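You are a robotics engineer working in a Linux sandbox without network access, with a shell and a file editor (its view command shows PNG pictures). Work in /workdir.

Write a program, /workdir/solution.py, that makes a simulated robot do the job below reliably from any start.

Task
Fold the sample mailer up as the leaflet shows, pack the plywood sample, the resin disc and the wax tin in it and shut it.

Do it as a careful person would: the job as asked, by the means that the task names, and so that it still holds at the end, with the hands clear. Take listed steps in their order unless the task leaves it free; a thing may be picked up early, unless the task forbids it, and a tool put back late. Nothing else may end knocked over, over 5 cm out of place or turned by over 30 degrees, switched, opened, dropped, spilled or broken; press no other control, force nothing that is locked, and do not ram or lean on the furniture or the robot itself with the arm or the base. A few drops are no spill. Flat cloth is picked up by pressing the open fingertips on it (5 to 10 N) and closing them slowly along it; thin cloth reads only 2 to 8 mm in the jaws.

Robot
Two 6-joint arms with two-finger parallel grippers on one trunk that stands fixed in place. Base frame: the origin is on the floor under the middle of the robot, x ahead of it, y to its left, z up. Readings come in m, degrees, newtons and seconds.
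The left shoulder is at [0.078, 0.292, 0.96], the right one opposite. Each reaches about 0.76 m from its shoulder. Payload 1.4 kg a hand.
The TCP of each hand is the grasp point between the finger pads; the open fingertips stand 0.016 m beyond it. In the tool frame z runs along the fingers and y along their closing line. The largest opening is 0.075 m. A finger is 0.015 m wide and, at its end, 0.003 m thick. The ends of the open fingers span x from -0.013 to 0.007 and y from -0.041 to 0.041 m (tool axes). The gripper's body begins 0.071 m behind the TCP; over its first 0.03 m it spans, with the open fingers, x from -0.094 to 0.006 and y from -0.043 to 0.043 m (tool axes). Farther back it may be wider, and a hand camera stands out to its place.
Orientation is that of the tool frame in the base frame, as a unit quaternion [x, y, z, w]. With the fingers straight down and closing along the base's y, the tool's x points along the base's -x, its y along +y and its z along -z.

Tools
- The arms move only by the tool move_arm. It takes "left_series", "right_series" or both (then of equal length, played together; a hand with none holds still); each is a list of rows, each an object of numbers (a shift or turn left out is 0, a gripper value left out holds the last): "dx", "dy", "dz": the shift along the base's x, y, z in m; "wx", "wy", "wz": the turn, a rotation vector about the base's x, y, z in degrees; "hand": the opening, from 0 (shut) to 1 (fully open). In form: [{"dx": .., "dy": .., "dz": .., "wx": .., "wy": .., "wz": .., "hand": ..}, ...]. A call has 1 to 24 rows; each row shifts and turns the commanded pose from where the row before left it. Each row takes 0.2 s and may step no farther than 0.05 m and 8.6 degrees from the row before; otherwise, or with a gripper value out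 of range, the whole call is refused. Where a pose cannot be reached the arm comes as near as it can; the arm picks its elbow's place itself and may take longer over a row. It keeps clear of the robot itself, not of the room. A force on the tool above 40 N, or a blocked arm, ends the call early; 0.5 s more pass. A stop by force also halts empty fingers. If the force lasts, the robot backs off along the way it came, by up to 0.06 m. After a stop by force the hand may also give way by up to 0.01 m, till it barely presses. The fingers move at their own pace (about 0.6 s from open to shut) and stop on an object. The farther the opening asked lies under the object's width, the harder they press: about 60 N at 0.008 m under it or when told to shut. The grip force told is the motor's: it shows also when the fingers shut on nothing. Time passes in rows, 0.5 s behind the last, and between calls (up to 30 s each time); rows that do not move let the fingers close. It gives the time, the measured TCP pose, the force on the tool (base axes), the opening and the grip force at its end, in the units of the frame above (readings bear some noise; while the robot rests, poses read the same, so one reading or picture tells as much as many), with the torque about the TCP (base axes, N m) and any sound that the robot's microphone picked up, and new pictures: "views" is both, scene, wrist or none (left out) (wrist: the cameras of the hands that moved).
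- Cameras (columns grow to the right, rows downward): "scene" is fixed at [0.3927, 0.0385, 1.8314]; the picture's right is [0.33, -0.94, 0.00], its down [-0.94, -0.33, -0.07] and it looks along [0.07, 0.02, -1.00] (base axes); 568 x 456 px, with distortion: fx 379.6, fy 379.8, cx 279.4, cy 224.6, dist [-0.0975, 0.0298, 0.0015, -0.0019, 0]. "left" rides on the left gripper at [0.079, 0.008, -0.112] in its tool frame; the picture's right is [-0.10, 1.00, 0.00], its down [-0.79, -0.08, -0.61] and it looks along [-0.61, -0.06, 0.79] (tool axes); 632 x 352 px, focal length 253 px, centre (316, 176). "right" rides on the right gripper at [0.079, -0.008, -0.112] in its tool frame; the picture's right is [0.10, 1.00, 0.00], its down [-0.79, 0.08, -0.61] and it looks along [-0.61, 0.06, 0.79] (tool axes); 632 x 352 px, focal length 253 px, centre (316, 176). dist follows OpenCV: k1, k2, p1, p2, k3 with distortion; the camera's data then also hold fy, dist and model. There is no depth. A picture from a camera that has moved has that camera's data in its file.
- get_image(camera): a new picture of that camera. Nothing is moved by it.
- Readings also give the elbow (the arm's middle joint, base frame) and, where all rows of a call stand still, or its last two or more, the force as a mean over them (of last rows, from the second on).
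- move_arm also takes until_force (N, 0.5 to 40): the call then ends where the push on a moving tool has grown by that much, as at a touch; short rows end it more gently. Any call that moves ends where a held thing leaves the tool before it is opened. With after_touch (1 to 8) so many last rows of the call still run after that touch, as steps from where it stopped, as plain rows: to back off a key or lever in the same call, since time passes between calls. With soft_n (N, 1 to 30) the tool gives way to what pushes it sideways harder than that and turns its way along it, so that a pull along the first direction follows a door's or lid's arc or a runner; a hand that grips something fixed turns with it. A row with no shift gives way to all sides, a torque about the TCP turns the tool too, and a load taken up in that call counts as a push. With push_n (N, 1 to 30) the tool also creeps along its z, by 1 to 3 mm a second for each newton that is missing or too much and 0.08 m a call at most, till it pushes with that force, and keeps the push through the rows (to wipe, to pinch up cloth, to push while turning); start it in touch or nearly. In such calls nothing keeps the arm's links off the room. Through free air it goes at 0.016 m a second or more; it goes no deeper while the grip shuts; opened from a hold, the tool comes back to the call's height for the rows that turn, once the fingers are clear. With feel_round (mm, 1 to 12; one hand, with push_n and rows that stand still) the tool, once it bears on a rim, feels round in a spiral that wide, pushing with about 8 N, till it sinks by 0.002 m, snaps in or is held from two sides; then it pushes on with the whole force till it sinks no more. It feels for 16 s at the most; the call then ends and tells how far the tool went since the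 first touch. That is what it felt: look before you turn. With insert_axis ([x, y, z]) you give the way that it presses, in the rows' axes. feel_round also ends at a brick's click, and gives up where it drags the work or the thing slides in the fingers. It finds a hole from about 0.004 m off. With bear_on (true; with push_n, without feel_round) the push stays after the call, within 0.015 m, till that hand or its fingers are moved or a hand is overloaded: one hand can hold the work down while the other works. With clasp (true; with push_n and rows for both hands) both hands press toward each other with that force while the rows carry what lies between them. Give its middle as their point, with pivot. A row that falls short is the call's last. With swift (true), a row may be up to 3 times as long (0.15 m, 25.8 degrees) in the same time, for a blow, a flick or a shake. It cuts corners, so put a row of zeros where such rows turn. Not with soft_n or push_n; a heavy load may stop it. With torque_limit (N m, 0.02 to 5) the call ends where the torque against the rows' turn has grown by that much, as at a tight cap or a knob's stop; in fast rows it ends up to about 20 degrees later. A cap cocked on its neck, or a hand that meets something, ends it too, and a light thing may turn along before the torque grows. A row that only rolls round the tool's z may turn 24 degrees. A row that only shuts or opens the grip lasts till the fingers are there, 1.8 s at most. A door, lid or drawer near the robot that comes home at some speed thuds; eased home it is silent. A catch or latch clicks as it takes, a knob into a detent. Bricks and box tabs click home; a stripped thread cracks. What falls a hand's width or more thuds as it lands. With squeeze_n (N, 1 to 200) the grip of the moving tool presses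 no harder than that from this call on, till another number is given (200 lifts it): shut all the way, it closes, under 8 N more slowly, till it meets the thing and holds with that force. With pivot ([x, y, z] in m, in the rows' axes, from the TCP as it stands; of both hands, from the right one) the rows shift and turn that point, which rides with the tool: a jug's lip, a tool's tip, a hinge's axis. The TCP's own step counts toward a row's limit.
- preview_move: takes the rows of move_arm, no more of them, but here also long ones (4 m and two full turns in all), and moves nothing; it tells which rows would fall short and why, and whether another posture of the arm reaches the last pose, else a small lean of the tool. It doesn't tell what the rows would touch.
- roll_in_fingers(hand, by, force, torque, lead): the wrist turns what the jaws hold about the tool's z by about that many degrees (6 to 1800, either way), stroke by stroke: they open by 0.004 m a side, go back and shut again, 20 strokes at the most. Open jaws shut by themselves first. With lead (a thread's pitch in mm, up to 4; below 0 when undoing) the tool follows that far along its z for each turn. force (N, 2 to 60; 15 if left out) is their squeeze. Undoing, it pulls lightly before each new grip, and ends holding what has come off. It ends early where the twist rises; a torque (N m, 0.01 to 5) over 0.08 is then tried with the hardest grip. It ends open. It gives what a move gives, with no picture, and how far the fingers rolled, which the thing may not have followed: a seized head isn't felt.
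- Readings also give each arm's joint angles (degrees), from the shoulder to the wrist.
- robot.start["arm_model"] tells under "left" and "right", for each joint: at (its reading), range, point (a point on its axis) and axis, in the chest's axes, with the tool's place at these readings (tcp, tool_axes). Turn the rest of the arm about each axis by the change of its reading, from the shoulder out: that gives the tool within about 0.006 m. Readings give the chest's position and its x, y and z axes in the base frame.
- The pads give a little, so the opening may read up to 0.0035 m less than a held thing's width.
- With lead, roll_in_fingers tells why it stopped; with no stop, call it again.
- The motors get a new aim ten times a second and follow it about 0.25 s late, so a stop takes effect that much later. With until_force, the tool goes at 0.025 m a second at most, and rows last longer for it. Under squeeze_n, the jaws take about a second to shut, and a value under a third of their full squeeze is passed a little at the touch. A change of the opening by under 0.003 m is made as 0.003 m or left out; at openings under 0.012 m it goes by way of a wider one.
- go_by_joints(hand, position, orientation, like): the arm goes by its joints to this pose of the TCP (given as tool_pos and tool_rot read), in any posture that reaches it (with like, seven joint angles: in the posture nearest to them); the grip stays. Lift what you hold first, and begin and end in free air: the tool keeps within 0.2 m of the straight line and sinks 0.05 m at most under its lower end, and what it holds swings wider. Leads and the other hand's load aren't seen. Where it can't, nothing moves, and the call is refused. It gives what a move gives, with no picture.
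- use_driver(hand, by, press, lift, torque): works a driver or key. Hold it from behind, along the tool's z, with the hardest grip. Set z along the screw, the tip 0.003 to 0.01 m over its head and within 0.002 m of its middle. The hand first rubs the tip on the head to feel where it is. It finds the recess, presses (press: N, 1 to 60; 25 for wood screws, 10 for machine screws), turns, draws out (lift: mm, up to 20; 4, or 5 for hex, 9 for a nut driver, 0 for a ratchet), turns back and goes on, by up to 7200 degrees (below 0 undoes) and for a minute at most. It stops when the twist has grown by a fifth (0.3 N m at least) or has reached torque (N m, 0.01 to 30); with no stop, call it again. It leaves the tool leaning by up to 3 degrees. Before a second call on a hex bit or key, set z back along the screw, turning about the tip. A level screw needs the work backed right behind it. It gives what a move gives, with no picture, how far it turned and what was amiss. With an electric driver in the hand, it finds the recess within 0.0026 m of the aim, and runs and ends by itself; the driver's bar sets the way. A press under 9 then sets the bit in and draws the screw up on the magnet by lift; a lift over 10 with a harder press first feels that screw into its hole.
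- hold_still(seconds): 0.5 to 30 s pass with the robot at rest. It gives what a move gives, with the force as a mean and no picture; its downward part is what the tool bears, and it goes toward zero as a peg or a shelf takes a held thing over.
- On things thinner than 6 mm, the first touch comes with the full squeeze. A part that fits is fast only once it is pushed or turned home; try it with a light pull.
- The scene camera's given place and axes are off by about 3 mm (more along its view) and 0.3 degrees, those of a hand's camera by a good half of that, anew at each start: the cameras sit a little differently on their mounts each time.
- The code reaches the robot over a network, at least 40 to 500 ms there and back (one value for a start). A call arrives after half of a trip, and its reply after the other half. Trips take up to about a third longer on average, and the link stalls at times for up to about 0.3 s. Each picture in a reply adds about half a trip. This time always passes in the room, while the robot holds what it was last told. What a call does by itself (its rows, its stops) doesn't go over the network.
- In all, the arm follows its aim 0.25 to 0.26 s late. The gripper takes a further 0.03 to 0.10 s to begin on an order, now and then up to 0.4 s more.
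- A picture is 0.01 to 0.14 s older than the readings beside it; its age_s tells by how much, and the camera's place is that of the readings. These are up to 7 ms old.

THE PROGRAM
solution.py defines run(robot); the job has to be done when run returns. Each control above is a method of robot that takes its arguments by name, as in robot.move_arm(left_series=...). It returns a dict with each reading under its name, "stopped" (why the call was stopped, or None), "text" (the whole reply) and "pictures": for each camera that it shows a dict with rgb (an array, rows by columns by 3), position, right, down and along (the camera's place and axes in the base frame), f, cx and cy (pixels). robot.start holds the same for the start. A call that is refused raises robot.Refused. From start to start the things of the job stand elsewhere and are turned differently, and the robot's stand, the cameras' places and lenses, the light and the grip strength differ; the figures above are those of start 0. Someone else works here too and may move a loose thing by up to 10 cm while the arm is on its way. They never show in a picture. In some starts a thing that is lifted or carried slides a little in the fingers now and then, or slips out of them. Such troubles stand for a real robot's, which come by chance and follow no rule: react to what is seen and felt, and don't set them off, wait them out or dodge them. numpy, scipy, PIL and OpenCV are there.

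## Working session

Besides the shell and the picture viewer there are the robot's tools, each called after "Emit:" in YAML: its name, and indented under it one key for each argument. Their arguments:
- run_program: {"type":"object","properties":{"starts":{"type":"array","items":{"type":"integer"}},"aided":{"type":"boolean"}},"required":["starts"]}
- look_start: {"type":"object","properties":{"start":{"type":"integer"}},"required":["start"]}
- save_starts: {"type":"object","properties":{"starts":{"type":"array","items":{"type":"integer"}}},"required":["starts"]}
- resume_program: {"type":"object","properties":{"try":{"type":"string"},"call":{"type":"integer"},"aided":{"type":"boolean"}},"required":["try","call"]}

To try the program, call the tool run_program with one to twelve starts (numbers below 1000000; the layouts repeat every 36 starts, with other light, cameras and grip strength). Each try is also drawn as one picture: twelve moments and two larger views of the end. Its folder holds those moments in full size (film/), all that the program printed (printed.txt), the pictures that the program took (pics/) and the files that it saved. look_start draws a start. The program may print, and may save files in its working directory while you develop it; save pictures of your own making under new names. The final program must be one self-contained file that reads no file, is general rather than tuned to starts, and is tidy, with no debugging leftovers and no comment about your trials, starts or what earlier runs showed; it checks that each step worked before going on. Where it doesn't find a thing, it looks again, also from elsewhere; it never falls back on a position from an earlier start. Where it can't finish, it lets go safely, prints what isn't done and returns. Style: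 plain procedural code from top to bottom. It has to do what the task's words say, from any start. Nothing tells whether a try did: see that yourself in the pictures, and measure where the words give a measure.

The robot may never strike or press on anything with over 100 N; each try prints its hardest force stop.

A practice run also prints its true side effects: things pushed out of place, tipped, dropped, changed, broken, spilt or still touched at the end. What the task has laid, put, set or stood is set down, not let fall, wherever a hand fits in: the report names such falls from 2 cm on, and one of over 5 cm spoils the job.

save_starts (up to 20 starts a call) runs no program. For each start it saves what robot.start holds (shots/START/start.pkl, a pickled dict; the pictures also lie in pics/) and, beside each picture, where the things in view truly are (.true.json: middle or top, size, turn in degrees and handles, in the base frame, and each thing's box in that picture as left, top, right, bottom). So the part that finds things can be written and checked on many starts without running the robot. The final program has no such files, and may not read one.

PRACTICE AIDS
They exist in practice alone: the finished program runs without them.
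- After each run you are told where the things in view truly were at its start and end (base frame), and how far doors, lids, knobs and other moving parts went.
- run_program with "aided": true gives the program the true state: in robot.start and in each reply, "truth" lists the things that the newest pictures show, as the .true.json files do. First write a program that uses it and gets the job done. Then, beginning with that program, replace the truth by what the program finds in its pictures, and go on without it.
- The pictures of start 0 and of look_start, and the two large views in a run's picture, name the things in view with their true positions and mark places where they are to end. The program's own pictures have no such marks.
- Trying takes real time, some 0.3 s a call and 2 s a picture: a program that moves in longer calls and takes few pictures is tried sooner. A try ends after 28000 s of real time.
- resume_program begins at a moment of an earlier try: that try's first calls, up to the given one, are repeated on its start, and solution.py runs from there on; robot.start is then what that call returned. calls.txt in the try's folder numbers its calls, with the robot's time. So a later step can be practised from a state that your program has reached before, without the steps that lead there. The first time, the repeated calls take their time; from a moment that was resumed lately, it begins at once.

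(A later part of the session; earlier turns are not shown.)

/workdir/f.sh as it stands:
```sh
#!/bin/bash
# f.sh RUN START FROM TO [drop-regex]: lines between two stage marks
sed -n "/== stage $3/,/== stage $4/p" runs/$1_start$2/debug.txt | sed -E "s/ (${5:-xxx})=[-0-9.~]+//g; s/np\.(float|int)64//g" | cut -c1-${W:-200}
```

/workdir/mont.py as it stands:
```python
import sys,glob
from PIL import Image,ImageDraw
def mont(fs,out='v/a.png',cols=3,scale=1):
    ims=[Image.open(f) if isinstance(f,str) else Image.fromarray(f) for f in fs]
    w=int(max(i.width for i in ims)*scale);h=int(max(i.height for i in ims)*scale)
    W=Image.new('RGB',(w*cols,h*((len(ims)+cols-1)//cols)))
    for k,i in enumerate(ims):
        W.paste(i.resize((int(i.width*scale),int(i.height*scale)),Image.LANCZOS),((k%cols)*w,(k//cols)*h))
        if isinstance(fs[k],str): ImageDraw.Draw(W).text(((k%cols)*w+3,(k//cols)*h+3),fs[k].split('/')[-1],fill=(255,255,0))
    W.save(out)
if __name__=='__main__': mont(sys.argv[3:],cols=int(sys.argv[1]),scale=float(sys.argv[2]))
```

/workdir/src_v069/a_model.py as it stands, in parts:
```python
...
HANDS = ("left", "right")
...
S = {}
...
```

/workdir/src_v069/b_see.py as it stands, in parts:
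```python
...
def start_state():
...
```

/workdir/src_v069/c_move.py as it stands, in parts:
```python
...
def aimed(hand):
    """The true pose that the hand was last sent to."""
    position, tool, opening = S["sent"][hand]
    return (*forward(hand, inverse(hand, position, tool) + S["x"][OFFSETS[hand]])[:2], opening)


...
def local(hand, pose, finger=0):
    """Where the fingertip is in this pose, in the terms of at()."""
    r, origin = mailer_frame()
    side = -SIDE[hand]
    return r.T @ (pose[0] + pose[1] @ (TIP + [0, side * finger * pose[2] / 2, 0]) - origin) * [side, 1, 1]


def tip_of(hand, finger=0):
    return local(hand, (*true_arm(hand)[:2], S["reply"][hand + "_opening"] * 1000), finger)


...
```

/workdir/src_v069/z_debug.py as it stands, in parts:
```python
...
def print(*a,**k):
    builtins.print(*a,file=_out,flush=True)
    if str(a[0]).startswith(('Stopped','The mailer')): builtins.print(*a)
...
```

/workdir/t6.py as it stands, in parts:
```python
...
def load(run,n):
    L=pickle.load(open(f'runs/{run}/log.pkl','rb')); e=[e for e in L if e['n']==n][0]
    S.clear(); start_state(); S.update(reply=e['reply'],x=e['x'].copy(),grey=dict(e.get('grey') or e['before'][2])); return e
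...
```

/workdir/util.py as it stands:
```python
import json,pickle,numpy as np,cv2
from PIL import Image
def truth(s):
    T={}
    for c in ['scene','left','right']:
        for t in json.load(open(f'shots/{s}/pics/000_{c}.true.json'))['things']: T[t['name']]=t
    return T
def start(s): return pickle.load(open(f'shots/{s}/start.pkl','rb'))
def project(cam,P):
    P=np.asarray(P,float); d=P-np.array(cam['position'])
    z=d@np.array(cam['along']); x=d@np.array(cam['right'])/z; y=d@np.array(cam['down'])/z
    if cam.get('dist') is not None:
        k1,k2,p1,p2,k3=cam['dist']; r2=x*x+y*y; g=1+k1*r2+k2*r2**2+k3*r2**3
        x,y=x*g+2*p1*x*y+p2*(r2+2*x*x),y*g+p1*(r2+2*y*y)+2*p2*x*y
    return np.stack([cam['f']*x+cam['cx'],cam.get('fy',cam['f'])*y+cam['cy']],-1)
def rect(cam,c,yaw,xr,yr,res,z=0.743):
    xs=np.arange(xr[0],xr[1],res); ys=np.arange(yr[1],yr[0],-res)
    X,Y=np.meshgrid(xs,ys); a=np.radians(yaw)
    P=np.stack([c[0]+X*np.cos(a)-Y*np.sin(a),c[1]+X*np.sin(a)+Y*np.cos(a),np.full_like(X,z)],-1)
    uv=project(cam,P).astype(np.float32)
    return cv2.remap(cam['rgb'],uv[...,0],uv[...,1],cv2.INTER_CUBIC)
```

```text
truly, at the start (base frame, m): sample mailer middle [0.392, 0.031, 0.741], turned -15.0 degrees; plywood sample middle [0.258, -0.121, 0.749], turned 162.0 degrees; sample mailer inside top [0.393, 0.035, 0.743], turned -15.0 degrees; resin disc middle [0.347, -0.128, 0.748], turned -135.0 degrees; wax tin middle [0.319, 0.36, 0.749], turned -34.0 degrees; sample mailer front wall middle [0.372, -0.041, 0.741], turned to 0.0 degrees (shut 90.0, open 0.0); sample mailer left front ear middle [0.261, -0.01, 0.741], turned to -0.0 degrees (shut 90.0, open 0.0); sample mailer left outer wall middle [0.268, 0.065, 0.741], turned to -0.0 degrees (shut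 90.0, open 0.0); sample mailer right front ear middle [0.483, -0.07, 0.741], turned to -0.0 degrees (shut 90.0, open 0.0); sample mailer left wall top middle [0.237, 0.073, 0.741], turned to -0.0 degrees (shut 90.0, open 0.0); sample mailer left lid wing middle [0.326, 0.203, 0.741], turned to 0.0 degrees (shut 90.0, open 0.0); sample mailer left back ear middle [0.3, 0.133, 0.741], turned to 0.0 degrees (shut 90.0, open 0.0); sample mailer left inner wall middle [0.207, 0.081, 0.741], turned to -0.0 degrees (shut 90.0, open 0.0); sample mailer back wall middle [0.411, 0.104, 0.741], turned to -0.0 degrees (shut 90.0, open 0.0); sample mailer right outer wall middle [0.515, -0.002, 0.741], turned to -0.0 degrees (shut 90.0, open 0.0); sample mailer lid middle [0.43, 0.176, 0.741], turned to -0.0 degrees (shut 90.0, open 0.0)
truly, at the end (base frame, m): sample mailer middle [0.425, 0.017, 0.741], turned -92.0 degrees; sample mailer left wall top middle [0.428, 0.113, 0.799], turned to 94.6 degrees (shut 90.0, open 0.0); sample mailer left outer wall middle [0.428, 0.116, 0.771], turned to 89.5 degrees (shut 90.0, open 0.0); sample mailer left lid wing middle [0.429, 0.103, 0.777], turned to 93.2 degrees (shut 90.0, open 0.0); sample mailer right wall top middle [0.422, -0.078, 0.799], turned to 94.2 degrees (shut 90.0, open 0.0); sample mailer right outer wall middle [0.422, -0.081, 0.771], turned to 89.5 degrees (shut 90.0, open 0.0); sample mailer right inner wall middle [0.422, -0.074, 0.771], turned to 85.1 degrees (shut 90.0, open 0.0); sample mailer right lid wing middle [0.424, -0.068, 0.777], turned to 94.9 degrees (shut 90.0, open 0.0); sample mailer front wall middle [0.378, 0.019, 0.77], turned to 89.1 degrees (shut 90.0, open 0.0); sample mailer lid middle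 [0.425, 0.017, 0.797], turned to 91.4 degrees (shut 90.0, open 0.0); sample mailer back wall middle [0.471, 0.016, 0.771], turned to 91.3 degrees (shut 90.0, open 0.0)
truly, parts that move: sample mailer front wall turns from 90 (shut) to 0 (open) degrees: 0 at the start, 0 to 140.2 on the way, 89.1 at the end; sample mailer left front ear turns from 90 (shut) to 0 (open) degrees: -0 at the start, -11.2 to 153.6 on the way, 89.4 at the end; sample mailer left outer wall turns from 90 (shut) to 0 (open) degrees: -0 at the start, -0.1 to 90.4 on the way, 89.5 at the end; sample mailer right front ear turns from 90 (shut) to 0 (open) degrees: -0 at the start, -11.2 to 165.1 on the way, 89.4 at the end; sample mailer left wall top turns from 90 (shut) to 0 (open) degrees: -0 at the start, -0 to 155.4 on the way, 94.6 at the end; sample mailer left lid wing turns from 90 (shut) to 0 (open) degrees: 0 at the start, -0.1 to 161.7 on the way, 93.2 at the end; sample mailer left back ear turns from 90 (shut) to 0 (open) degrees: 0 at the start, -1.1 to 147.3 on the way, 89.4 at the end; sample mailer left inner wall turns from 90 (shut) to 0 (open) degrees: -0 at the start, -1.2 to 112.1 on the way, 84.6 at the end
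The mailer is folded, packed and shut.

start 53: the program ran to its end; ended at 943 s after 822 calls; force stops 0; side effects: none; picture: runs/069_start53/film.png
truly, at the start (base frame, m): sample mailer middle [0.541, 0.167, 0.741], turned 113.0 degrees; plywood sample middle [0.544, -0.222, 0.749], turned 151.0 degrees; sample mailer inside top [0.537, 0.165, 0.743], turned 113.0 degrees; resin disc middle [0.579, -0.127, 0.748], turned 147.0 degrees; wax tin middle [0.481, 0.42, 0.749], turned -179.0 degrees; sample mailer right lid wing middle [0.361, 0.209, 0.741], turned to 0.0 degrees (shut 90.0, open 0.0); sample mailer lid middle [0.403, 0.109, 0.741], turned to -0.0 degrees (shut 90.0, open 0.0); sample mailer right back ear middle [0.428, 0.244, 0.741], turned to 0.0 degrees (shut 90.0, open 0.0); sample mailer tuck flap middle [0.338, 0.082, 0.741], turned to -0.0 degrees (shut 90.0, open 0.0); sample mailer back wall middle [0.471, 0.137, 0.741], turned to -0.0 degrees (shut 90.0, open 0.0); sample mailer right outer wall middle [0.492, 0.284, 0.741], turned to -0.0 degrees (shut 90.0, open 0.0); sample mailer right wall top middle [0.479, 0.314, 0.741], turned to -0.0 degrees (shut 90.0, open 0.0); sample mailer right inner wall middle [0.467, 0.343, 0.741], turned to -0.0 degrees (shut 90.0, open 0.0); sample mailer left lid wing middle [0.444, 0.01, 0.741], turned to 0.0 degrees (shut 90.0, open 0.0); sample mailer left back ear middle [0.517, 0.032, 0.741], turned to 0.0 degrees (shut 90.0, open 0.0); sample mailer right front ear middle [0.565, 0.301, 0.741], turned to -0.0 degrees (shut 90.0, open 0.0)
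truly, at the end (base frame, m): sample mailer right wall top middle [0.425, -0.099, 0.8], turned to 83.1 degrees (shut 90.0, open 0.0); sample mailer left wall top middle [0.412, 0.091, 0.799], turned to 94.8 degrees (shut 90.0, open 0.0); sample mailer right outer wall middle [0.425, -0.103, 0.771], turned to 89.6 degrees (shut 90.0, open 0.0); sample mailer left outer wall middle [0.412, 0.094, 0.771], turned to 89.5 degrees (shut 90.0, open 0.0); sample mailer right inner wall middle [0.425, -0.096, 0.772], turned to 96.1 degrees (shut 90.0, open 0.0); sample mailer right lid wing middle [0.426, -0.09, 0.777], turned to 93.9 degrees (shut 90.0, open 0.0); sample mailer left inner wall middle [0.412, 0.087, 0.771], turned to 84.4 degrees (shut 90.0, open 0.0); sample mailer left lid wing middle [0.414, 0.08, 0.777], turned to 95.9 degrees (shut 90.0, open 0.0); sample mailer front wall middle [0.372, -0.008, 0.77], turned to 89.1 degrees (shut 90.0, open 0.0); sample mailer lid middle [0.419, -0.004, 0.797], turned to 91.3 degrees (shut 90.0, open 0.0)
truly, parts that move: sample mailer right lid wing turns from 90 (shut) to 0 (open) degrees: 0 at the start, -1.6 to 162.4 on the way, 93.9 at the end; sample mailer lid turns from 90 (shut) to 0 (open) degrees: -0 at the start, -12.1 to 91.5 on the way, 91.3 at the end; sample mailer right back ear turns from 90 (shut) to 0 (open) degrees: 0 at the start, -6 to 152.9 on the way, 89.4 at the end; sample mailer tuck flap turns from 90 (shut) to 0 (open) degrees: -0 at the start, -3.4 to 137.4 on the way, 88.3 at the end; sample mailer back wall turns from 90 (shut) to 0 (open) degrees: -0 at the start, -0.2 to 91.3 on the way, 91.3 at the end; sample mailer right outer wall turns from 90 (shut) to 0 (open) degrees: -0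 at the start, -0.2 to 90.4 on the way, 89.6 at the end; sample mailer right wall top turns from 90 (shut) to 0 (open) degrees: -0 at the start, -0 to 152.1 on the way, 83.1 at the end; sample mailer right inner wall turns from 90 (shut) to 0 (open) degrees: -0 at the start, -0.2 to 111.2 on the way, 96.1 at the end
The mailer is folded, packed and shut.

start 55: the program ran to its end; ended at 953 s after 833 calls; force stops 0; side effects: none; picture: runs/069_start55/film.png
truly, at the start (base frame, m): sample mailer middle [0.374, 0.014, 0.741], turned -62.0 degrees; plywood sample middle [0.359, -0.232, 0.749], turned -110.0 degrees; sample mailer inside top [0.377, 0.016, 0.743], turned -62.0 degrees; resin disc middle [0.596, -0.117, 0.748], turned 12.0 degrees; wax tin middle [0.599, 0.298, 0.749], turned 83.0 degrees; sample mailer right front ear middle [0.362, -0.122, 0.741], turned to -0.0 degrees (shut 90.0, open 0.0); sample mailer front wall middle [0.307, -0.021, 0.741], turned to 0.0 degrees (shut 90.0, open 0.0); sample mailer right outer wall middle [0.433, -0.099, 0.741], turned to -0.0 degrees (shut 90.0, open 0.0); sample mailer right wall top middle [0.448, -0.127, 0.741], turned to -0.0 degrees (shut 90.0, open 0.0); sample mailer right inner wall middle [0.463, -0.155, 0.741], turned to -0.0 degrees (shut 90.0, open 0.0); sample mailer left front ear middle [0.255, 0.081, 0.741], turned to -0.0 degrees (shut 90.0, open 0.0); sample mailer left outer wall middle [0.315, 0.127, 0.741], turned to -0.0 degrees (shut 90.0, open 0.0); sample mailer left wall top middle [0.299, 0.156, 0.741], turned to -0.0 degrees (shut 90.0, open 0.0); sample mailer left inner wall middle [0.285, 0.183, 0.741], turned to -0.0 degrees (shut 90.0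, open 0.0); sample mailer right back ear middle [0.493, -0.053, 0.741], turned to 0.0 degrees (shut 90.0, open 0.0); sample mailer back wall middle [0.441, 0.049, 0.741], turned to -0.0 degrees (shut 90.0, open 0.0)
truly, at the end (base frame, m): sample mailer middle [0.42, -0.004, 0.741], turned -89.0 degrees; sample mailer left wall top middle [0.418, 0.091, 0.799], turned to 94.5 degrees (shut 90.0, open 0.0); sample mailer right wall top middle [0.422, -0.099, 0.799], turned to 94.4 degrees (shut 90.0, open 0.0); sample mailer left outer wall middle [0.418, 0.095, 0.771], turned to 89.5 degrees (shut 90.0, open 0.0); sample mailer right outer wall middle [0.422, -0.102, 0.771], turned to 89.5 degrees (shut 90.0, open 0.0); sample mailer left inner wall middle [0.418, 0.087, 0.771], turned to 84.8 degrees (shut 90.0, open 0.0); sample mailer left lid wing middle [0.42, 0.082, 0.776], turned to 93.0 degrees (shut 90.0, open 0.0); sample mailer right inner wall middle [0.422, -0.095, 0.771], turned to 84.9 degrees (shut 90.0, open 0.0); sample mailer lid middle [0.42, -0.004, 0.797], turned to 91.5 degrees (shut 90.0, open 0.0); sample mailer front wall middle [0.373, -0.005, 0.77], turned to 89.1 degrees (shut 90.0, open 0.0)
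truly, parts that move: sample mailer right front ear turns from 90 (shut) to 0 (open) degrees: -0 at the start, -13.8 to 166.2 on the way, 89.4 at the end; sample mailer front wall turns from 90 (shut) to 0 (open) degrees: 0 at the start, 0 to 141.4 on the way, 89.1 at the end; sample mailer right outer wall turns from 90 (shut) to 0 (open) degrees: -0 at the start, -0.2 to 90.4 on the way, 89.5 at the end; sample mailer right wall top turns from 90 (shut) to 0 (open) degrees: -0 at the start, -0 to 99.5 on the way, 94.4 at the end; sample mailer right inner wall turns from 90 (shut) to 0 (open) degrees: -0 at the start, -1.1 to 111.6 on the way, 84.9 at the end; sample mailer left front ear turns from 90 (shut) to 0 (open) degrees: -0 at the start, -13.8 to 153.6 on the way, 89.4 at the end; sample mailer left outer wall turns from 90 (shut) to 0 (open) degrees: -0 at the start, -0.1 to 90.4 on the way, 89.5 at the end; sample mailer left wall top turns from 90 (shut) to 0 (open) degrees: -0 at the start, -0.1 to 150.5 on the way, 94.5 at the end
The mailer is folded, packed and shut.
```

```bash
cd /workdir; W=230 ./f.sh 069 42 7 9 'RFE|LFE|RBE|LBE|LO|LT|LI|RO|RT|RI'; echo; W=230 ./f.sh 069 71 6 9 'RFE|LFE|RBE|LBE|LO|LT|LI|RO|RT|RI' | head -120
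```

```text
    == stage 7
#633 731s/1318 front gripped R [ 50.3 -50.2  35.5] F[ 0.4 -0.4 22.1] o2 front=89.6 back=89.3 lid=-1.2 LW=14.6 RW=-1.2 M[421.  10. 741.] -93 t0
#634 733s/1325 behind L [117.6  79.7 110. ] F[ 7.8  0.1 -1.1] o0 front=89.7 back=89.4 lid=-1.2 LW=14.6 RW=-1.2 M[421.  10. 742.] -93 t0
#643 746s/1360 pinched L [ 58.9  43.2 108.7] F[-2.3  1.2 -0.1] o13 front=89.8 flap=1.2 LW=162.8 M[421.  10. 742.] -93 t0
#647 749s/1371 check left wing front=89.8 back=89.3 lid=-0.6 LW=93.5 RW=-1.2 M[421.  10. 742.] -93 t0
   est  [411.1   8.1 -93.3] front=90~0 back=88~0 LW=94~3
#662 763s/1398 front gripped L [ 48.8 -47.5  35.4] F[-1.3  1.  22.9] o2 front=89.9 back=89.4 lid=-0.6 LW=93.5 RW=-1.1 M[422.  10. 742.] -93 t0
#663 765s/1405 behind R [118.   76.2 109.9] F[-1.   0.2  0.2] o0 front=90.0 back=89.4 lid=-0.6 LW=93.5 RW=-1.1 M[422.  10. 742.] -93 t0
#672 778s/1440 pinched R [ 59.7  41.9 109.6] F[1.7 0.4 1.1] o13 front=90.0 lid=0.7 flap=1.1 LW=93.5 RW=163.1 M[422.  10. 741.] -93 t0
#676 781s/1450 check right wing front=90.0 back=89.8 LW=93.5 RW=93.7 M[422.  10. 742.] -93 t0
   est  [411.8   6.  -92.5] front=90~0 back=89~0 LW=93~2 RW=95~8
#691 796s/1477 front gripped L [ 49.  -47.9  34.3] F[-2.8  2.8 23.4] o2 front=90.0 back=89.8 LW=93.5 RW=93.7 M[421.  10. 741.] -93 t0
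#693 800s/1486 flap gripped R [ 59.1  48.7 173.4] F[-2.2  0.4  0. ] o2 front=90.1 back=90.0 lid=0.3 flap=-2.6 LW=93.5 RW=93.7 M[421.  10. 742.] -93 t0
#698 808s/1513 flap bent R [ 58.1  58.7 155. ] F[-3.3 -3.2  3.8] o2 front=90.1 back=84.6 lid=-14.2 flap=84.7 LW=93.5 RW=93.7 M[422.  10. 741.] -92 t0
#708 817s/1536 check flap back=89.2 lid=-0.9 flap=42.5 LW=93.5 RW=93.7 M[422.  10. 741.] -92 t0
   est  [413.2   7.5 -92.7] front=90~0 back=89~0 flap=42~1 LW=93~1 RW=97~3
   checkpoint 708
    == stage 8
#712 820s/1543 above flap front=90.1 back=89.2 lid=-0.9 flap=42.5 LW=93.5 RW=93.7 M[422.  10. 741.] -92 t0
   est  [414.5   7.9 -92.4] front=90~0 back=89~0 flap=42~1 LW=93~1 RW=97~3
#725 836s/1571 in R [ 20.6 -31.   78.9] F[-1.7 -2.2  2.2] o51 front=90.3 back=91.3 lid=66.5 flap=77.5 LW=93.4 RW=93.6 M[421.  10. 741.] -93 t0
#726 838s/1573 down R [ 20.2 -34.9  65.5] F[1.9 0.8 6.9] o51 front=90.4 back=91.3 lid=82.4 flap=67.7 LW=93.4 RW=93.6 M[421.  10. 741.] -93 t0
#730 841s/1579 pressed R [20.1 -9.8 63.1] F[ 0.8 -0.9 13.1] o51 front=91.2 back=91.3 lid=84.7 flap=59.2 LW=93.4 RW=93.6 M[421.  10. 741.] -93 t0
#736 846s/1588 pressed R [22.5 -8.4 60.1] F[-5.1 -1.2 24.7] o51 front=91.3 back=91.3 lid=86.1 flap=46.3 LW=93.4 RW=93.6 M[421.  10. 741.] -93 t0
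   pic 742 left 0.51
   pic 742 right 0.0
#742 853s/1602 shut front=90.8 back=91.2 lid=52.3 flap=61.8 LW=93.4 RW=93.6 M[416.   9. 741.] -95 t0
   est  [389.3   7.1 -94.6] front=90~0 back=71~1 lid=86~2 flap=74~2 LW=93~1 RW=97~3
   checkpoint 742
The mailer is folded, packed and shut.

    == stage 6
#677 795s/1323 see plywood sample 0.86 [ 558. -410.  -91.] was [ 547. -410.   90.] grasp 0 31 front=89.4 back=89.3 lid=1.2 flap=1.2 LW=15.6 RW=-1.3 M[436.  10. 741.] -92 t0
#681 801s/1328 lifted plywood sample at 10.4 R [423.4 123.   39.9] F[ 0.  -0.1 -0.9] o44 front=89.4 back=89.3 lid=1.2 flap=1.2 LW=15.6 M[436.  10. 741.] -92 t0
#685 805s/1336 in hand plywood sample 0.77 -4.0 R [185.5 -16.7  40.9] F[-2.  -1.5 -0.1] o44 front=89.4 back=89.3 LW=15.6 RW=-1.3 M[436.  10. 741.] -92 t0
   true ply [ 410. -176.  780.] y-91 t0 res [ 414. -420.  748.] y-28 t0 wax [532. 460. 749.] y81 t0 | est ply [ 558. -410.  -91.] res [ 427. -410.   90.] wax [537. 461.   0.]
#691 812s/1348 lowered at 50 0 R [49.7 -0.  18.8] F[-1.4 -0.9  0.4] o44 front=89.4 back=89.3 lid=1.2 LW=15.6 RW=-1.3 M[436.  10. 741.] -92 t0
#694 815s/1352 released R [50.4 -0.  15.4] F[-2.  -2.6  1.7] o51 front=89.4 back=89.3 lid=1.2 LW=15.6 RW=-1.3 M[436.  10. 741.] -92 t0
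#700 823s/1361 in box plywood sample 1.14 [52.  -1.3  0. ] front=89.4 back=89.3 lid=1.1 flap=1.0 LW=15.7 RW=-1.3 M[437.  10. 741.] -92 t0
   true ply [432. -43. 752.] y-91 t0 res [ 414. -420.  748.] y-28 t0 wax [532. 460. 749.] y81 t0 | est ply [ 558. -410.  -91.] res [ 427. -410.   90.] wax [537. 461.   0.]
#704 829s/1368 see resin disc 0.74 [ 426. -416.    0.] was [ 427. -410.   90.] grasp 43 39 front=89.4 back=89.3 lid=1.1 flap=1.0 LW=15.7 M[437.  10. 741.] -92 t0
#706 831s/1370 see resin disc 0.75 [ 426. -416.    0.] was [ 426. -416.    0.] grasp 42 39 front=89.4 back=89.3 lid=1.1 flap=1.0 LW=15.7 M[437.  10. 741.] -92 t0
#710 837s/1377 lifted resin disc at 8.6 R [429.6  -8.5  38.7] F[ 0.8 -0.9 -2.8] o41 front=89.4 back=89.3 lid=1.1 flap=1.0 LW=15.7 M[437.  10. 741.] -92 t0
   true ply [432. -43. 752.] y-91 t0 res [ 410. -174.  780.] y-71 t1 wax [532. 460. 749.] y81 t0 | est res [ 426. -416.    0.] wax [537. 461.   0.]
#719 848s/1395 lowered at -56 19 R [-56.5  19.6  17.1] F[-4.3 -2.8  1.9] o41 front=89.4 back=89.3 lid=-0.3 LW=15.7 M[437.  10. 742.] -92 t1
#722 852s/1400 released R [-57.   20.3  16.1] F[-2.3 -0.2  2.9] o50 front=89.4 back=89.1 LW=15.7 M[438.  10. 742.] -92 t1
#728 859s/1410 in box plywood sample 1.23 [52.  -2.3  0. ] front=89.4 back=89.1 lid=0.8 flap=0.5 LW=15.8 RW=-1.2 M[438.  10. 741.] -92 t0
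#728 859s/1410 in box resin disc 0.66 [-56.2  16.2 -89.2] front=89.4 back=89.1 lid=0.8 flap=0.5 LW=15.8 RW=-1.2 M[438.  10. 741.] -92 t0
   true ply [433. -43. 752.] y-92 t0 res [456.  65. 751.] y-72 t0 wax [532. 460. 749.] y81 t0 | est res [ 426. -416.    0.] wax [537. 461.   0.]
#732 866s/1417 see wax tin 0.72 [532. 468.   0.] was [537. 461.   0.] grasp -41 25 LW=15.8 RW=-1.2 M[438.  10. 741.] -92 t0
#736 872s/1423 lifted wax tin at 9.1 L [448.3  78.4  36.9] F[-0.6  0.1 -1.9] o47 LW=15.8 RW=-1.2 M[438.  10. 741.] -92 t0
#740 876s/1431 in hand wax tin 0.61 -4.0 L [183.  -22.1  39.2] F[ 2.3  0.6 -1.2] o47 front=89.4 back=89.1 lid=0.8 flap=0.5 LW=15.8 M[438.  10. 741.] -92 t0
   true ply [433. -43. 752.] y-92 t0 res [456.  65. 751.] y-72 t0 wax [420. 195. 780.] y121 t0 | est wax [532. 468.   0.]
#746 884s/1441 lowered at 4 -13 L [  4.5 -13.7  18.1] F[-0.2  0.2  1.4] o47 front=89.4 back=89.1 lid=0.8 M[438.  10. 741.] -92 t0
#750 889s/1449 released L [  3.6 -14.2  13.5] F[-0.3  0.8  0.1] o54 front=89.4 back=89.2 lid=0.8 M[438.  10. 741.] -92 t0
#756 896s/1458 in box plywood sample 1.64 [53.1 -2.8  0. ] front=89.4 back=89.2 lid=0.8 flap=0.5 LW=15.8 M[438.  10. 741.] -92 t0
#756 896s/1458 in box resin disc 0.72 [-54.4  16.8 -88.7] front=89.4 back=89.2 lid=0.8 flap=0.5 LW=15.8 M[438.  10. 741.] -92 t0
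#756 896s/1458 in box wax tin 0.69 [ -4.6 -16.1 -88.7] front=89.4 back=89.2 lid=0.8 flap=0.5 LW=15.8 M[438.  10. 741.] -92 t0
   true ply [433. -43. 752.] y-92 t0 res [456.  65. 751.] y-72 t0 wax [422.  18. 752.] y121 t0 | est wax [532. 468.   0.]
   checkpoint 758
    == stage 7
#766 910s/1476 front gripped L [ 46.7 -49.9  41.7] F[0.4 0.3 4.9] o2 front=89.4 back=89.3 lid=1.2 flap=0.5 LW=15.8 M[435.  10. 741.] -92 t0
#773 916s/1489 check front front=89.5 back=89.3 lid=1.3 flap=0.5 LW=15.8 M[409.  -6. 741.] -91 t0
   est  [416.3  -0.1 -90. ] front=90~0 back=89~0 LW=17~1
#784 928s/1510 front gripped R [ 48.7 -47.5  39.4] F[-3.  -3.1 22.3] o2 front=89.6 back=89.4 lid=1.4 LW=15.8 RW=-1.2 M[408.  -6. 741.] -91 t0
#785 930s/1516 behind L [115.6  74.5 112.2] F[ 3.8  0.5 -0.7] o0 front=89.7 back=89.4 lid=1.4 LW=15.8 RW=-1.2 M[408.  -6. 742.] -91 t0
#794 943s/1549 pinched L [ 58.   39.9 111.8] F[-0.6  1.9 -0.5] o13 front=89.8 lid=2.7 flap=0.5 LW=163.2 M[408.  -6. 742.] -91 t0
#798 946s/1561 check left wing front=89.8 back=89.8 lid=2.2 LW=94.1 RW=-1.2 M[408.  -6. 742.] -91 t0
   est  [413.6   0.5 -90.5] front=90~0 back=89~0 LW=93~2
#812 961s/1587 front gripped L [ 46.8 -50.3  39.2] F[-2.7  3.5 22.8] o2 front=89.6 back=89.8 lid=2.2 LW=94.1 RW=-1.2 M[403.  -6. 742.] -91 t0
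#813 963s/1593 behind R [116.2  76.  111.9] F[ 6.3 -1.3 -0.3] o0 front=89.7 back=89.8 lid=2.2 LW=94.1 RW=-1.2 M[404.  -6. 742.] -91 t0
#822 976s/1631 pinched R [ 59.   47.1 113.3] F[2.  0.4 0.9] o13 front=90.9 lid=10.1 flap=-1.2 LW=94.0 RW=8.4 M[403.  -6. 743.] -91 t1
   pic 826 right 0.53
   pic 826 right 0.56
    sought [411.5  -1.7  88.8] 0.89 near [409.6  -1.5 -90.9] 0.74
#826 979s/1645 check right wing front=90.7 back=91.0 lid=8.5 LW=94.0 RW=6.4 M[403.  -7. 742.] -92 t1
   est  [411.5  -1.7  88.8] front=90~0 back=89~0 LW=93~2 RW=94~8
   !! 830 ['left hand out of reach, approached as far as the arm can: row 9 (row 9: the arm would meet the other arm; short by 0.006 m and 7.0 degrees)', 'right hand out of reach, approached as far as the arm can: row 9 (row 9: th
   pic 833 scene 0.0
   pic 833 right 0.0
   pic 833 scene 0.0
   pic 833 left 0.0
   pic 833 right 0.0
    sought [908.  52. 128.] 0.0 near [416.1  -1.4  92. ] 0.0
   !! 834 ['left hand out of reach, approached as far as the arm can: row 1 (row 1: the arm would meet the other arm; short by 0.031 m and 0.0 degrees)', 'right hand out of reach, approached as far as the arm can: row 1 (row 1: th
   pic 838 scene 0.0
   !! 839 ['left hand out of reach, approached as far as the arm can: row 1 (row 1: the arm would meet the other arm; short by 0.018 m and 0.0 degrees)', 'right hand out of reach, approached as far as the arm can: row 1 (row 1: th
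   pic 843 scene 0.0
    sought [417.2   5.1 -86.6] 0.79 near [417.2   5.1 -86.6] 0.79
    sought [416.9   5.9 -86.6] 0.79 near [417.    5.8 -86.6] 0.77
#860 1011s/1708 front gripped L [ 17.8 -42.6  31.3] F[-6.6  5.1 22.8] o2 front=91.3 back=89.6 lid=6.8 LW=93.9 RW=6.4 M[413.  -2. 741.] -89 t0
   !! 861 ['right hand out of reach, approached as far as the arm can: row 7 (row 7: the arm would meet the other arm; short by 0.019 m and 0.0 degrees)']
#862 1014s/1716 flap gripped R [ 49.3  48.8 183.4] F[4.1 6.6 6.2] o2 front=91.3 back=89.2 lid=4.1 flap=-3.5 LW=93.9 RW=6.4 M[414.  -2. 741.] -89 t0
#864 1018s/1729 flap bent R [ 49.2  47.9 182. ] F[-0.3  2.2  7.4] o2 front=91.3 back=86.8 lid=3.8 flap=12.2 LW=93.9 RW=6.4 M[414.  -2. 741.] -89 t0
#874 1029s/1759 check flap lid=-1.7 flap=24.6 LW=75.6 RW=6.4 M[414.  -2. 741.] -89 t0
   est  [422.9   3.8 -88.2] front=90~0 back=89~0 flap=27~1 LW=93~1 RW=99~3
#889 1045s/1785 front gripped L [ 48.3 -49.   23.5] F[-2.1  2.2 29. ] o2 front=89.8 back=89.4 lid=-1.5 LW=75.7 RW=6.5 M[414.  -3. 742.] -89 t0
#891 1049s/1793 flap gripped R [ 58.7  43.3 169.2] F[-2.2 -0.1 -1. ] o2 front=89.8 back=89.4 lid=-2.1 flap=25.8 LW=75.7 RW=6.5 M[414.  -3. 742.] -89 t0
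#895 1056s/1815 flap bent R [ 57.8  57.8 153.6] F[-3.3 -4.2  2.3] o2 front=89.8 back=85.0 lid=-12.7 flap=81.7 LW=75.7 RW=6.5 M[414.  -3. 741.] -89 t0
#905 1065s/1836 check flap lid=-1.2 flap=37.3 LW=75.4 RW=6.5 M[415.  -2. 741.] -89 t0
   est  [423.8   4.9 -88.4] front=90~0 back=89~0 flap=39~1 LW=92~1 RW=99~3
   checkpoint 905
    == stage 8
#909 1069s/1842 above flap front=89.7 back=89.2 lid=-1.2 flap=37.3 LW=75.4 RW=6.5 M[415.  -2. 741.] -89 t0
   est  [423.6   3.9 -88.2] front=90~0 back=89~0 flap=38~1 LW=92~1 RW=99~3
#920 1082s/1863 in R [ 18.9 -28.   78.3] F[-2.6 -1.9  3.8] o49 front=89.7 back=91.2 lid=1.5 flap=90.6 LW=75.6 RW=6.5 M[366.  -1. 741.] -89 t0
#921 1084s/1865 down R [ 19.4 -27.2  69.8] F[ 1.4  2.1 14.5] o49 front=89.7 back=90.7 lid=3.8 flap=96.0 LW=75.6 RW=6.5 M[366.  -1. 742.] -89 t1
#921 1084s/1865 pressed R [19.4 -2.6 71.4] F[ 1.4  2.1 14.5] o49 front=89.7 back=90.7 lid=3.8 flap=96.0 LW=75.6 RW=6.5 M[366.  -1. 742.] -89 t1
#931 1092s/1884 pressed R [21.3  9.  65.9] F[-0.1 -0.2 24.5] o49 front=89.8 back=90.0 lid=22.3 flap=96.9 LW=75.6 RW=6.5 M[368.  -1. 753.] -89 t15
   pic 937 scene 0.0
   pic 937 left 0.0
   pic 937 right 0.0
    guess {'lid': 20, 'flap': 75} 3892
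   pic 937 scene 0.0
   pic 937 left 0.0
   pic 937 right 0.0
   pic 937 left 0.0
   pic 937 right 0.0
    guess {'lid': 10, 'flap': 75} 8444
    sought [ 394.8 -119.4  -94.5] 1.0 near [423.6   3.9 -88.2] 0.0
#937 1099s/1904 shut front=89.8 back=89.5 lid=4.8 flap=59.4 LW=75.7 RW=6.5 M[ 383. -127.  743.] -95 t2
   est  [ 394.8 -119.4  -94.5] front=90~0 back=85~1 lid=9~1 flap=69~2 LW=92~1 RW=99~3
   pic 941 right 0.0
   pic 941 scene 0.0
   pic 941 left 0.0
   pic 941 right 0.0
    sought [904.  52. -56.] 0.0 near [ 392.4 -115.7  -95.1] 0.73
#941 1104s/1915 above flap front=89.8 back=89.6 lid=7.6 flap=62.1 LW=75.8 RW=6.5 M[ 374. -122.  742.] -101 t0
   est  [ 392.4 -115.7  -95.1] front=90~0 back=86~1 lid=8~1 flap=69~2 LW=92~1 RW=99~3
#954 1120s/1945 in R [ 20.7 -31.3  77.6] F[3.9 2.4 0.3] o49 front=89.8 back=89.8 lid=-0.3 flap=104.0 LW=75.8 RW=6.5 M[ 330. -119.  740.] -95 t2
#955 1121s/1947 down R [ 20.2 -28.   68.7] F[ 0.3  0.2 19.2] o49 front=89.8 back=89.9 lid=6.7 flap=108.5 LW=75.8 RW=6.5 M[ 330. -119.  743.] -95 t2
#955 1121s/1947 pressed R [20.  -3.6 70.2] F[ 0.3  0.2 19.2] o49 front=89.8 back=89.9 lid=6.7 flap=108.5 LW=75.8 RW=6.5 M[ 330. -119.  743.] -95 t2
#963 1128s/1964 pressed R [23.8  6.8 64.9] F[ 0.5  0.6 24.3] o49 front=89.8 back=89.5 lid=22.8 flap=108.9 LW=75.8 RW=6.5 M[ 332. -119.  753.] -95 t15
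   !! 966 ['heard: thud, thud']
   pic 969 scene 0.0
   pic 969 left 0.0
   pic 969 right 0.0
   pic 969 scene 0.0
   pic 969 left 0.0
   pic 969 right 0.0
    guess {'lid': 80, 'flap': 75} 510
   pic 969 scene 0.0
   pic 969 left 0.0
   pic 969 right 0.0
    sought [908.  56. 128.] 0.0 near [ 392.4 -115.7  -95.1] 0.0
#969 1135s/1980 shut  M[ 282. -231.    1.] -76 t0
   est  [ 392.4 -115.7  -95.1] front=90~0 back=91~4 lid=73~4 flap=102~4 LW=92~1 RW=99~3
   pic 973 scene 0.0
   pic 973 left 0.0
   pic 973 right 0.0
   pic 973 scene 0.0
```

```bash
cd /workdir && cut -c1-260 runs/069_start63/debug.txt | head -40
```

```text
    == stage 0
    edge 176.0
#19 13s/32 surveyed  M[358.  69. 741.] 104 t0
   est  [347.5  69.  104.1] 
   true ply [ 393. -270.  749.] y-3 t0 res [ 278. -392.  748.] y-107 t0 wax [223. 306. 749.] y-46 t0 | est ply [ 384. -280.    0.] res [ 269. -402.    0.] wax [214. 306.   0.]
    TROUBLE the wax tin lies out of reach
    edge 174.0
#43 31s/72 surveyed  M[358.  69. 741.] 104 t0
   est  [346.6  68.9 104.1] 
   true ply [ 393. -270.  749.] y-3 t0 res [ 278. -392.  748.] y-107 t0 wax [223. 306. 749.] y-46 t0 | est ply [ 383. -278.    0.] res [ 267. -399.    0.] wax [213. 306.   0.]
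    TROUBLE the wax tin lies out of reach
Stopped because the wax tin lies out of reach. Not done: laying out the blank; creasing the front and back walls; standing them up; folding in the left ears; folding in the right ears; locking the side walls; packing the samples; folding the wings and the flap
```

```bash
cd /workdir && cat dev.py d9.py; cat > d20.py <<'E'
# d20.py RUN HAND A B KEYS [finger]: per call: tip (est mailer frame), aim, force, true angles, mailer
import sys,pickle
exec(open('/workdir/dev.py').read())
run,hand,a,b,keys=sys.argv[1],sys.argv[2],int(sys.argv[3]),int(sys.argv[4]),sys.argv[5].split(',')
f=int(sys.argv[6]) if len(sys.argv)>6 else 0
SH={'front wall':'front','back wall':'back','lid':'lid','tuck flap':'flap'}
for h in HANDS: SH.update({h+' '+x:h[0].upper()+y for x,y in (('front ear','FE'),('back ear','BE'),('lid wing','W'),('outer wall','O'),('wall top','T'),('inner wall','I'))})
start_state(); np.set_printoptions(precision=1,suppress=True,linewidth=200)
for n,sent,r,x in pickle.load(open(f'/workdir/runs/{run}/moves.pkl','rb')):
    if a<=n<=b:
        S.update(x=x,reply=r,sent=sent); T={t['name']:t for t in r.get('truth') or []}
        A={SH[k[14:]]:t['now'] for k,t in T.items() if k[14:] in SH}; m=T.get('sample mailer')
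        print(n,'tip',tip_of(hand,f),'aim',local(hand,aimed(hand),f),'F',np.array(r[hand+'_force']),'o%.0f'%(r[hand+'_opening']*1000),' '.join(f'{k}={A[k]:.0f}' for k in keys if k in A),(f"M{np.array(m['centre'])*1000} {m['yaw']:.0f} t{m['tilt']}" if m else ''))
E
python3 d20.py 069_start42 right 712 731 back,lid,flap 1; echo; grep -n "above flap" runs/069_start{40,46}/debug.txt | cut -c1-80
```

```text
import glob,pickle,sys,os,time
from PIL import Image
exec(''.join(open(f).read() for f in sorted(glob.glob('/workdir/src/[a-y]_*.py'))))
np.set_printoptions(precision=1,suppress=True,linewidth=220)
from mont import mont
import util
from fit0 import true_pose
def overlay(name,pic,k=1):
    cam=camera(name,pic); im=pic['rgb'].copy(); m=robot_mask(name,cam); im[m]=im[m]*0.7+np.array([0,0,50])
    im=cv2.resize(im,None,fx=k,fy=k,interpolation=cv2.INTER_CUBIC)
    for u in outline(cam)[1]: cv2.circle(im,tuple(np.round((u+.5)*k-.5).astype(int)),1,(0,255,255),-1)
    return im
# d9.py RUN HAND A B [finger]: aim and tip in the mailer's frame per call
import sys
exec(open('/workdir/dev.py').read())
import pickle,glob
run,hand,a,b=sys.argv[1],sys.argv[2],int(sys.argv[3]),int(sys.argv[4]); fg=int(sys.argv[5]) if len(sys.argv)>5 else 0
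start_state()
for n,sent,r,x in pickle.load(open(glob.glob(f'runs/{run}*/moves.pkl')[0],'rb')):
    S['reply']=r; S['x']=x; S['sent']=sent
    if a<=n<=b: print(n, round(r['time'],1), 'aim',local(hand,aimed(hand),fg).round(1),'tip',tip_of(hand,fg).round(1),'F',r[hand+'_force'],round(r[hand+'_opening']*1000), [l[:100] for l in r['text'].split('\n') if 'heard' in l or 'stopped' in l])
713 tip [ 23.8  36.  183.7] aim [ 22.   39.8 185.6] F [5.4 4.6 1.7] o52 back=89 lid=-1 flap=42 M[422.  10. 741.] -92 t0
714 tip [ 24.1  27.3 176.2] aim [ 22.   29.1 176.6] F [7.8 5.9 2.9] o52 back=89 lid=0 flap=45 M[422.  10. 741.] -92 t0
715 tip [ 23.4  10.3 164.7] aim [ 20.3  10.5 164.7] F [-1.2 -1.   1.5] o52 back=91 lid=6 flap=55 M[422.  10. 741.] -92 t0
716 tip [ 22.9  -3.8 149.9] aim [ 19.3  -2.4 148.8] F [4.  3.5 4.2] o52 back=91 lid=12 flap=76 M[422.  10. 741.] -92 t0
717 tip [ 24.2  -8.  138.5] aim [ 18.7  -3.5 135. ] F [-2.3 -1.4  5.8] o49 back=91 lid=16 flap=90 M[422.  10. 741.] -92 t0
718 tip [ 24.3  -5.6 128.6] aim [ 17.1   1.4 124.6] F [-3.9 -3.5  5.4] o41 back=91 lid=17 flap=111 M[422.  10. 741.] -92 t0
719 tip [ 21.4   0.6 118.8] aim [ 15.6   6.4 116.8] F [-6.9 -5.2  3. ] o31 back=91 lid=11 flap=130 M[422.  10. 741.] -92 t0
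720 tip [ 20.3  -4.5 111.9] aim [ 16.3  -4.8 108.5] F [3.9 1.2 4.9] o31 back=91 lid=16 flap=134 M[422.  10. 741.] -92 t0
721 tip [ 19.8 -11.4 101.8] aim [ 17.8 -18.2  95.9] F [3.7 3.3 5.5] o31 back=91 lid=24 flap=137 M[422.  10. 741.] -92 t0
722 tip [ 19.5 -19.7  89.3] aim [ 19.6 -29.7  81.6] F [1.9 1.9 5.9] o31 back=91 lid=36 flap=137 M[422.  10. 741.] -92 t0
723 tip [ 20.  -27.6  76.5] aim [ 21.6 -36.4  68.8] F [0.4 0.5 4.2] o32 back=91 lid=50 flap=134 M[422.  10. 741.] -93 t0
724 tip [ 20.7 -31.1  67. ] aim [ 23.1 -39.1  58.2] F [-1.8  0.3  6.4] o34 back=91 lid=58 flap=131 M[421.  10. 741.] -93 t0
725 tip [ 20.6 -56.5  77.9] aim [ 22.  -63.6  76.5] F [-1.7 -2.2  2.2] o51 back=91 lid=66 flap=78 M[421.  10. 741.] -93 t0
726 tip [ 20.4 -60.5  64.7] aim [ 22.  -66.   61.7] F [1.9 0.8 6.9] o51 back=91 lid=82 flap=68 M[421.  10. 741.] -93 t0
727 tip [ 20.2 -60.5  63.4] aim [ 22.  -66.   59.7] F [-0.8 -1.9  7.3] o51 back=91 lid=84 flap=64 M[421.  10. 741.] -93 t0
728 tip [ 20.2 -60.5  62.5] aim [ 22.  -66.   57.7] F [-0.3 -0.9 10.7] o51 back=91 lid=84 flap=62 M[421.  10. 741.] -93 t0
729 tip [ 20.2 -60.5  62. ] aim [ 22.  -66.   56.7] F [ 0.3  0.  11.4] o51 back=91 lid=84 flap=60 M[421.  10. 741.] -93 t0
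730 tip [ 20.3 -60.7  61.4] aim [ 22.  -66.   55.7] F [ 0.8 -0.9 13.1] o51 back=91 lid=85 flap=59 M[421.  10. 741.] -93 t0
731 tip [ 20.9 -60.4  60.5] aim [ 22.  -66.   52.4] F [-0.8 -0.1 16.7] o51 back=91 lid=85 flap=56 M[421.  10. 741.] -93 t0

runs/069_start40/debug.txt:174:#727 819s/1470 above flap back=89.2 lid=-1.0 flap
runs/069_start46/debug.txt:181:#778 854s/1526 above flap back=89.2 lid=-1.1 flap
```

```bash
cd /workdir && python3 d20.py 069_start71 right 808 826 back,lid,RW,LW 1; echo; python3 d20.py 069_start71 left 784 794 back,lid,RW,LW 1; for s in 37 38 40 42 44 46 49 50 53 55; do echo $s $(grep -E " (in|down) R" runs/069_start$s/debug.txt | grep -oE "(in|down) R \[[^]]*\]|lid=[0-9.]+|flap=[0-9.]+" | tr '\n' ' ') $(grep -E "shut " runs/069_start$s/debug.txt | wc -l); done
```

```text
808 tip [160.9 -55.7 134.6] aim [160.3 -56.  132.6] F [ 1.3 -0.3 -0.3] o30 back=90 lid=2 RW=-1 LW=94 M[403.  -6. 742.] -91 t0
809 tip [160.9 -55.7 134.6] aim [160.3 -56.  132.6] F [ 1.4  1.1 -1.1] o30 back=90 lid=2 RW=-1 LW=94 M[403.  -6. 742.] -91 t0
810 tip [160.9 -55.7 134.6] aim [160.3 -56.  132.6] F [ 0.9 -0.4 -0.5] o30 back=90 lid=2 RW=-1 LW=94 M[403.  -6. 742.] -91 t0
811 tip [160.9 -55.7 134.6] aim [160.3 -56.  132.6] F [ 1.3  0.6 -0.2] o30 back=90 lid=2 RW=-1 LW=94 M[403.  -6. 742.] -91 t0
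812 tip [160.9 -55.7 134.6] aim [160.3 -56.  132.6] F [ 1.8  0.9 -0.4] o30 back=90 lid=2 RW=-1 LW=94 M[403.  -6. 742.] -91 t0
813 tip [116.2  76.  111.9] aim [117.   77.2 110.8] F [ 6.3 -1.3 -0.3] o0 back=90 lid=2 RW=-1 LW=94 M[404.  -6. 742.] -91 t0
814 tip [116.9  44.6 112.3] aim [117.   42.2 110.8] F [ 4.5 -0.1 -1.7] o19 back=90 RW=5 LW=94 M[404.  -6. 742.] -91 t0
815 tip [114.6  30.8 110.7] aim [113.1  23.5 109.5] F [ 4.3 -0.9  0.6] o36 back=91 lid=8 RW=11 LW=94 M[404.  -6. 742.] -91 t1
816 tip [106.3  20.9 108.6] aim [100.9   7.4 109.1] F [ 3.7 -4.2  0.8] o48 lid=15 RW=19 LW=94 M[403.  -6. 743.] -91 t2
817 tip [ 90.5  18.4 107.3] aim [ 81.7  -3.1 109.4] F [ 6. -7.  2.] o52 lid=22 RW=21 LW=94 M[403.  -6. 743.] -91 t2
818 tip [ 69.   20.  110.2] aim [ 62.2  -7.  109.9] F [ 6.8 -2.4  1.4] o49 lid=23 RW=8 LW=94 M[403.  -6. 743.] -91 t2
819 tip [ 57.9  19.6 110.7] aim [ 52.9  -4.3 107.8] F [ 4.9 -4.4  3.1] o41 lid=23 RW=12 LW=94 M[403.  -6. 743.] -91 t2
820 tip [ 58.7  28.2 113.1] aim [ 58.   22.2 110.8] F [-2.8 -0.4  1.9] o41 back=91 lid=17 RW=11 LW=94 M[403.  -6. 743.] -91 t2
821 tip [ 58.9  41.6 113.5] aim [ 58.   36.7 110.8] F [1.4 0.3 1.5] o13 lid=10 RW=8 LW=94 M[403.  -6. 743.] -91 t1
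822 tip [ 59.   40.8 113.1] aim [ 58.   36.7 110.8] F [2.  0.4 0.9] o13 lid=10 RW=8 LW=94 M[403.  -6. 743.] -91 t1
823 tip [ 58.9  27.7 113. ] aim [ 58.   22.2 110.8] F [-1.8  0.3 -0.7] o41 lid=18 RW=11 LW=94 M[403.  -6. 743.] -91 t2
824 tip [159.3 -25.  138.7] aim [159.1 -25.4 137.1] F [-5.4  1.2 -0.7] o54 back=91 lid=8 RW=6 LW=94 M[403.  -7. 742.] -92 t1

784 tip [160.5 -57.1 134. ] aim [160.7 -54.2 132.6] F [ 1.2 -1.3  0.5] o30 back=89 lid=1 RW=-1 LW=16 M[408.  -6. 741.] -91 t0
785 tip [115.6  74.5 112.2] aim [117.   77.7 110.8] F [ 3.8  0.5 -0.7] o0 back=89 lid=1 RW=-1 LW=16 M[408.  -6. 742.] -91 t0
786 tip [114.9  40.4 113.1] aim [117.   42.7 110.8] F [ 7.   1.  -1.2] o19 back=90 LW=21 M[408.  -6. 742.] -91 t0
787 tip [113.3  27.7 111.4] aim [114.7  27.6 108.9] F [ 3.9  0.8 -0.4] o36 back=91 LW=34 M[408.  -6. 742.] -91 t0
788 tip [105.3  15.8 108.8] aim [103.5  14.1 108.1] F [ 3.7  1.9 -0.4] o48 back=91 LW=58 M[408.  -6. 742.] -91 t1
789 tip [ 87.6   5.1 108.7] aim [ 84.9   7.7 109.1] F [ 2.5  1.5 -0.8] o53 lid=3 LW=96 M[408.  -6. 742.] -91 t0
790 tip [ 68.4   8.4 111.3] aim [ 67.5  13.7 110.6] F [-1.7  1.7  2.1] o50 lid=1 LW=123 M[408.  -6. 742.] -91 t0
791 tip [ 60.1  18.6 111. ] aim [ 58.8  24.4 110.2] F [-2.7  2.1  1.1] o42 lid=1 LW=139 M[408.  -6. 741.] -91 t0
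792 tip [ 58.9  18.3 111.1] aim [ 58.   22.7 110.8] F [1.4 1.6 0.4] o42 lid=1 LW=140 M[408.  -6. 742.] -91 t0
793 tip [ 58.   33.4 111.8] aim [ 58.   37.2 110.8] F [1.  1.6 1. ] o13 lid=3 LW=163 M[408.  -6. 742.] -91 t0
794 tip [ 58.   33.4 111.8] aim [ 58.   37.2 110.8] F [-0.6  1.9 -0.5] o13 lid=3 LW=163 M[408.  -6. 742.] -91 t0
37 in R [ 21. -29.9 80.5] lid=68.1 flap=104.9 down R [ 20.7 -33. 65.7] lid=85.1 flap=94.3 1
38 in R [ 19.6 -29.9 78.8] lid=66.9 flap=105.4 down R [ 18.7 -33.5 63.2] lid=85.5 flap=93.9 1
40 in R [ 20.5 -32.3 80. ] lid=67.3 flap=105.2 down R [ 20. -36. 65.6] lid=83.9 flap=95.3 1
42 in R [ 20.6 -31. 78.9] lid=66.5 flap=77.5 down R [ 20.2 -34.9 65.5] lid=82.4 flap=67.7 1
44 in R [ 21.5 -29.1 77.1] lid=70.5 flap=104.0 down R [ 21.4 -31.9 62.8] lid=87.0 flap=92.5 1
46 in R [ 20.4 -28.9 79.7] lid=67.6 flap=105.0 down R [ 20.1 -32.6 64.4] lid=85.9 flap=93.6 1
49 in R [ 19.2 -28.5 80.7] lid=66.2 flap=105.7 down R [ 19.1 -32.1 66.1] lid=83.7 flap=95.5 1
50 in R [ 20.3 -30.6 79.1] lid=68.2 flap=104.9 down R [ 20.1 -33.6 65. ] lid=84.6 flap=94.7 1
53 in R [ 20. -31.8 79.3] lid=66.9 flap=105.3 down R [ 19.7 -34.6 64.9] lid=84.8 flap=94.5 1
55 in R [ 21. -29.1 80.7] lid=65.4 flap=105.7 down R [ 20.4 -33.1 65.9] lid=83.2 flap=95.9 1
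```

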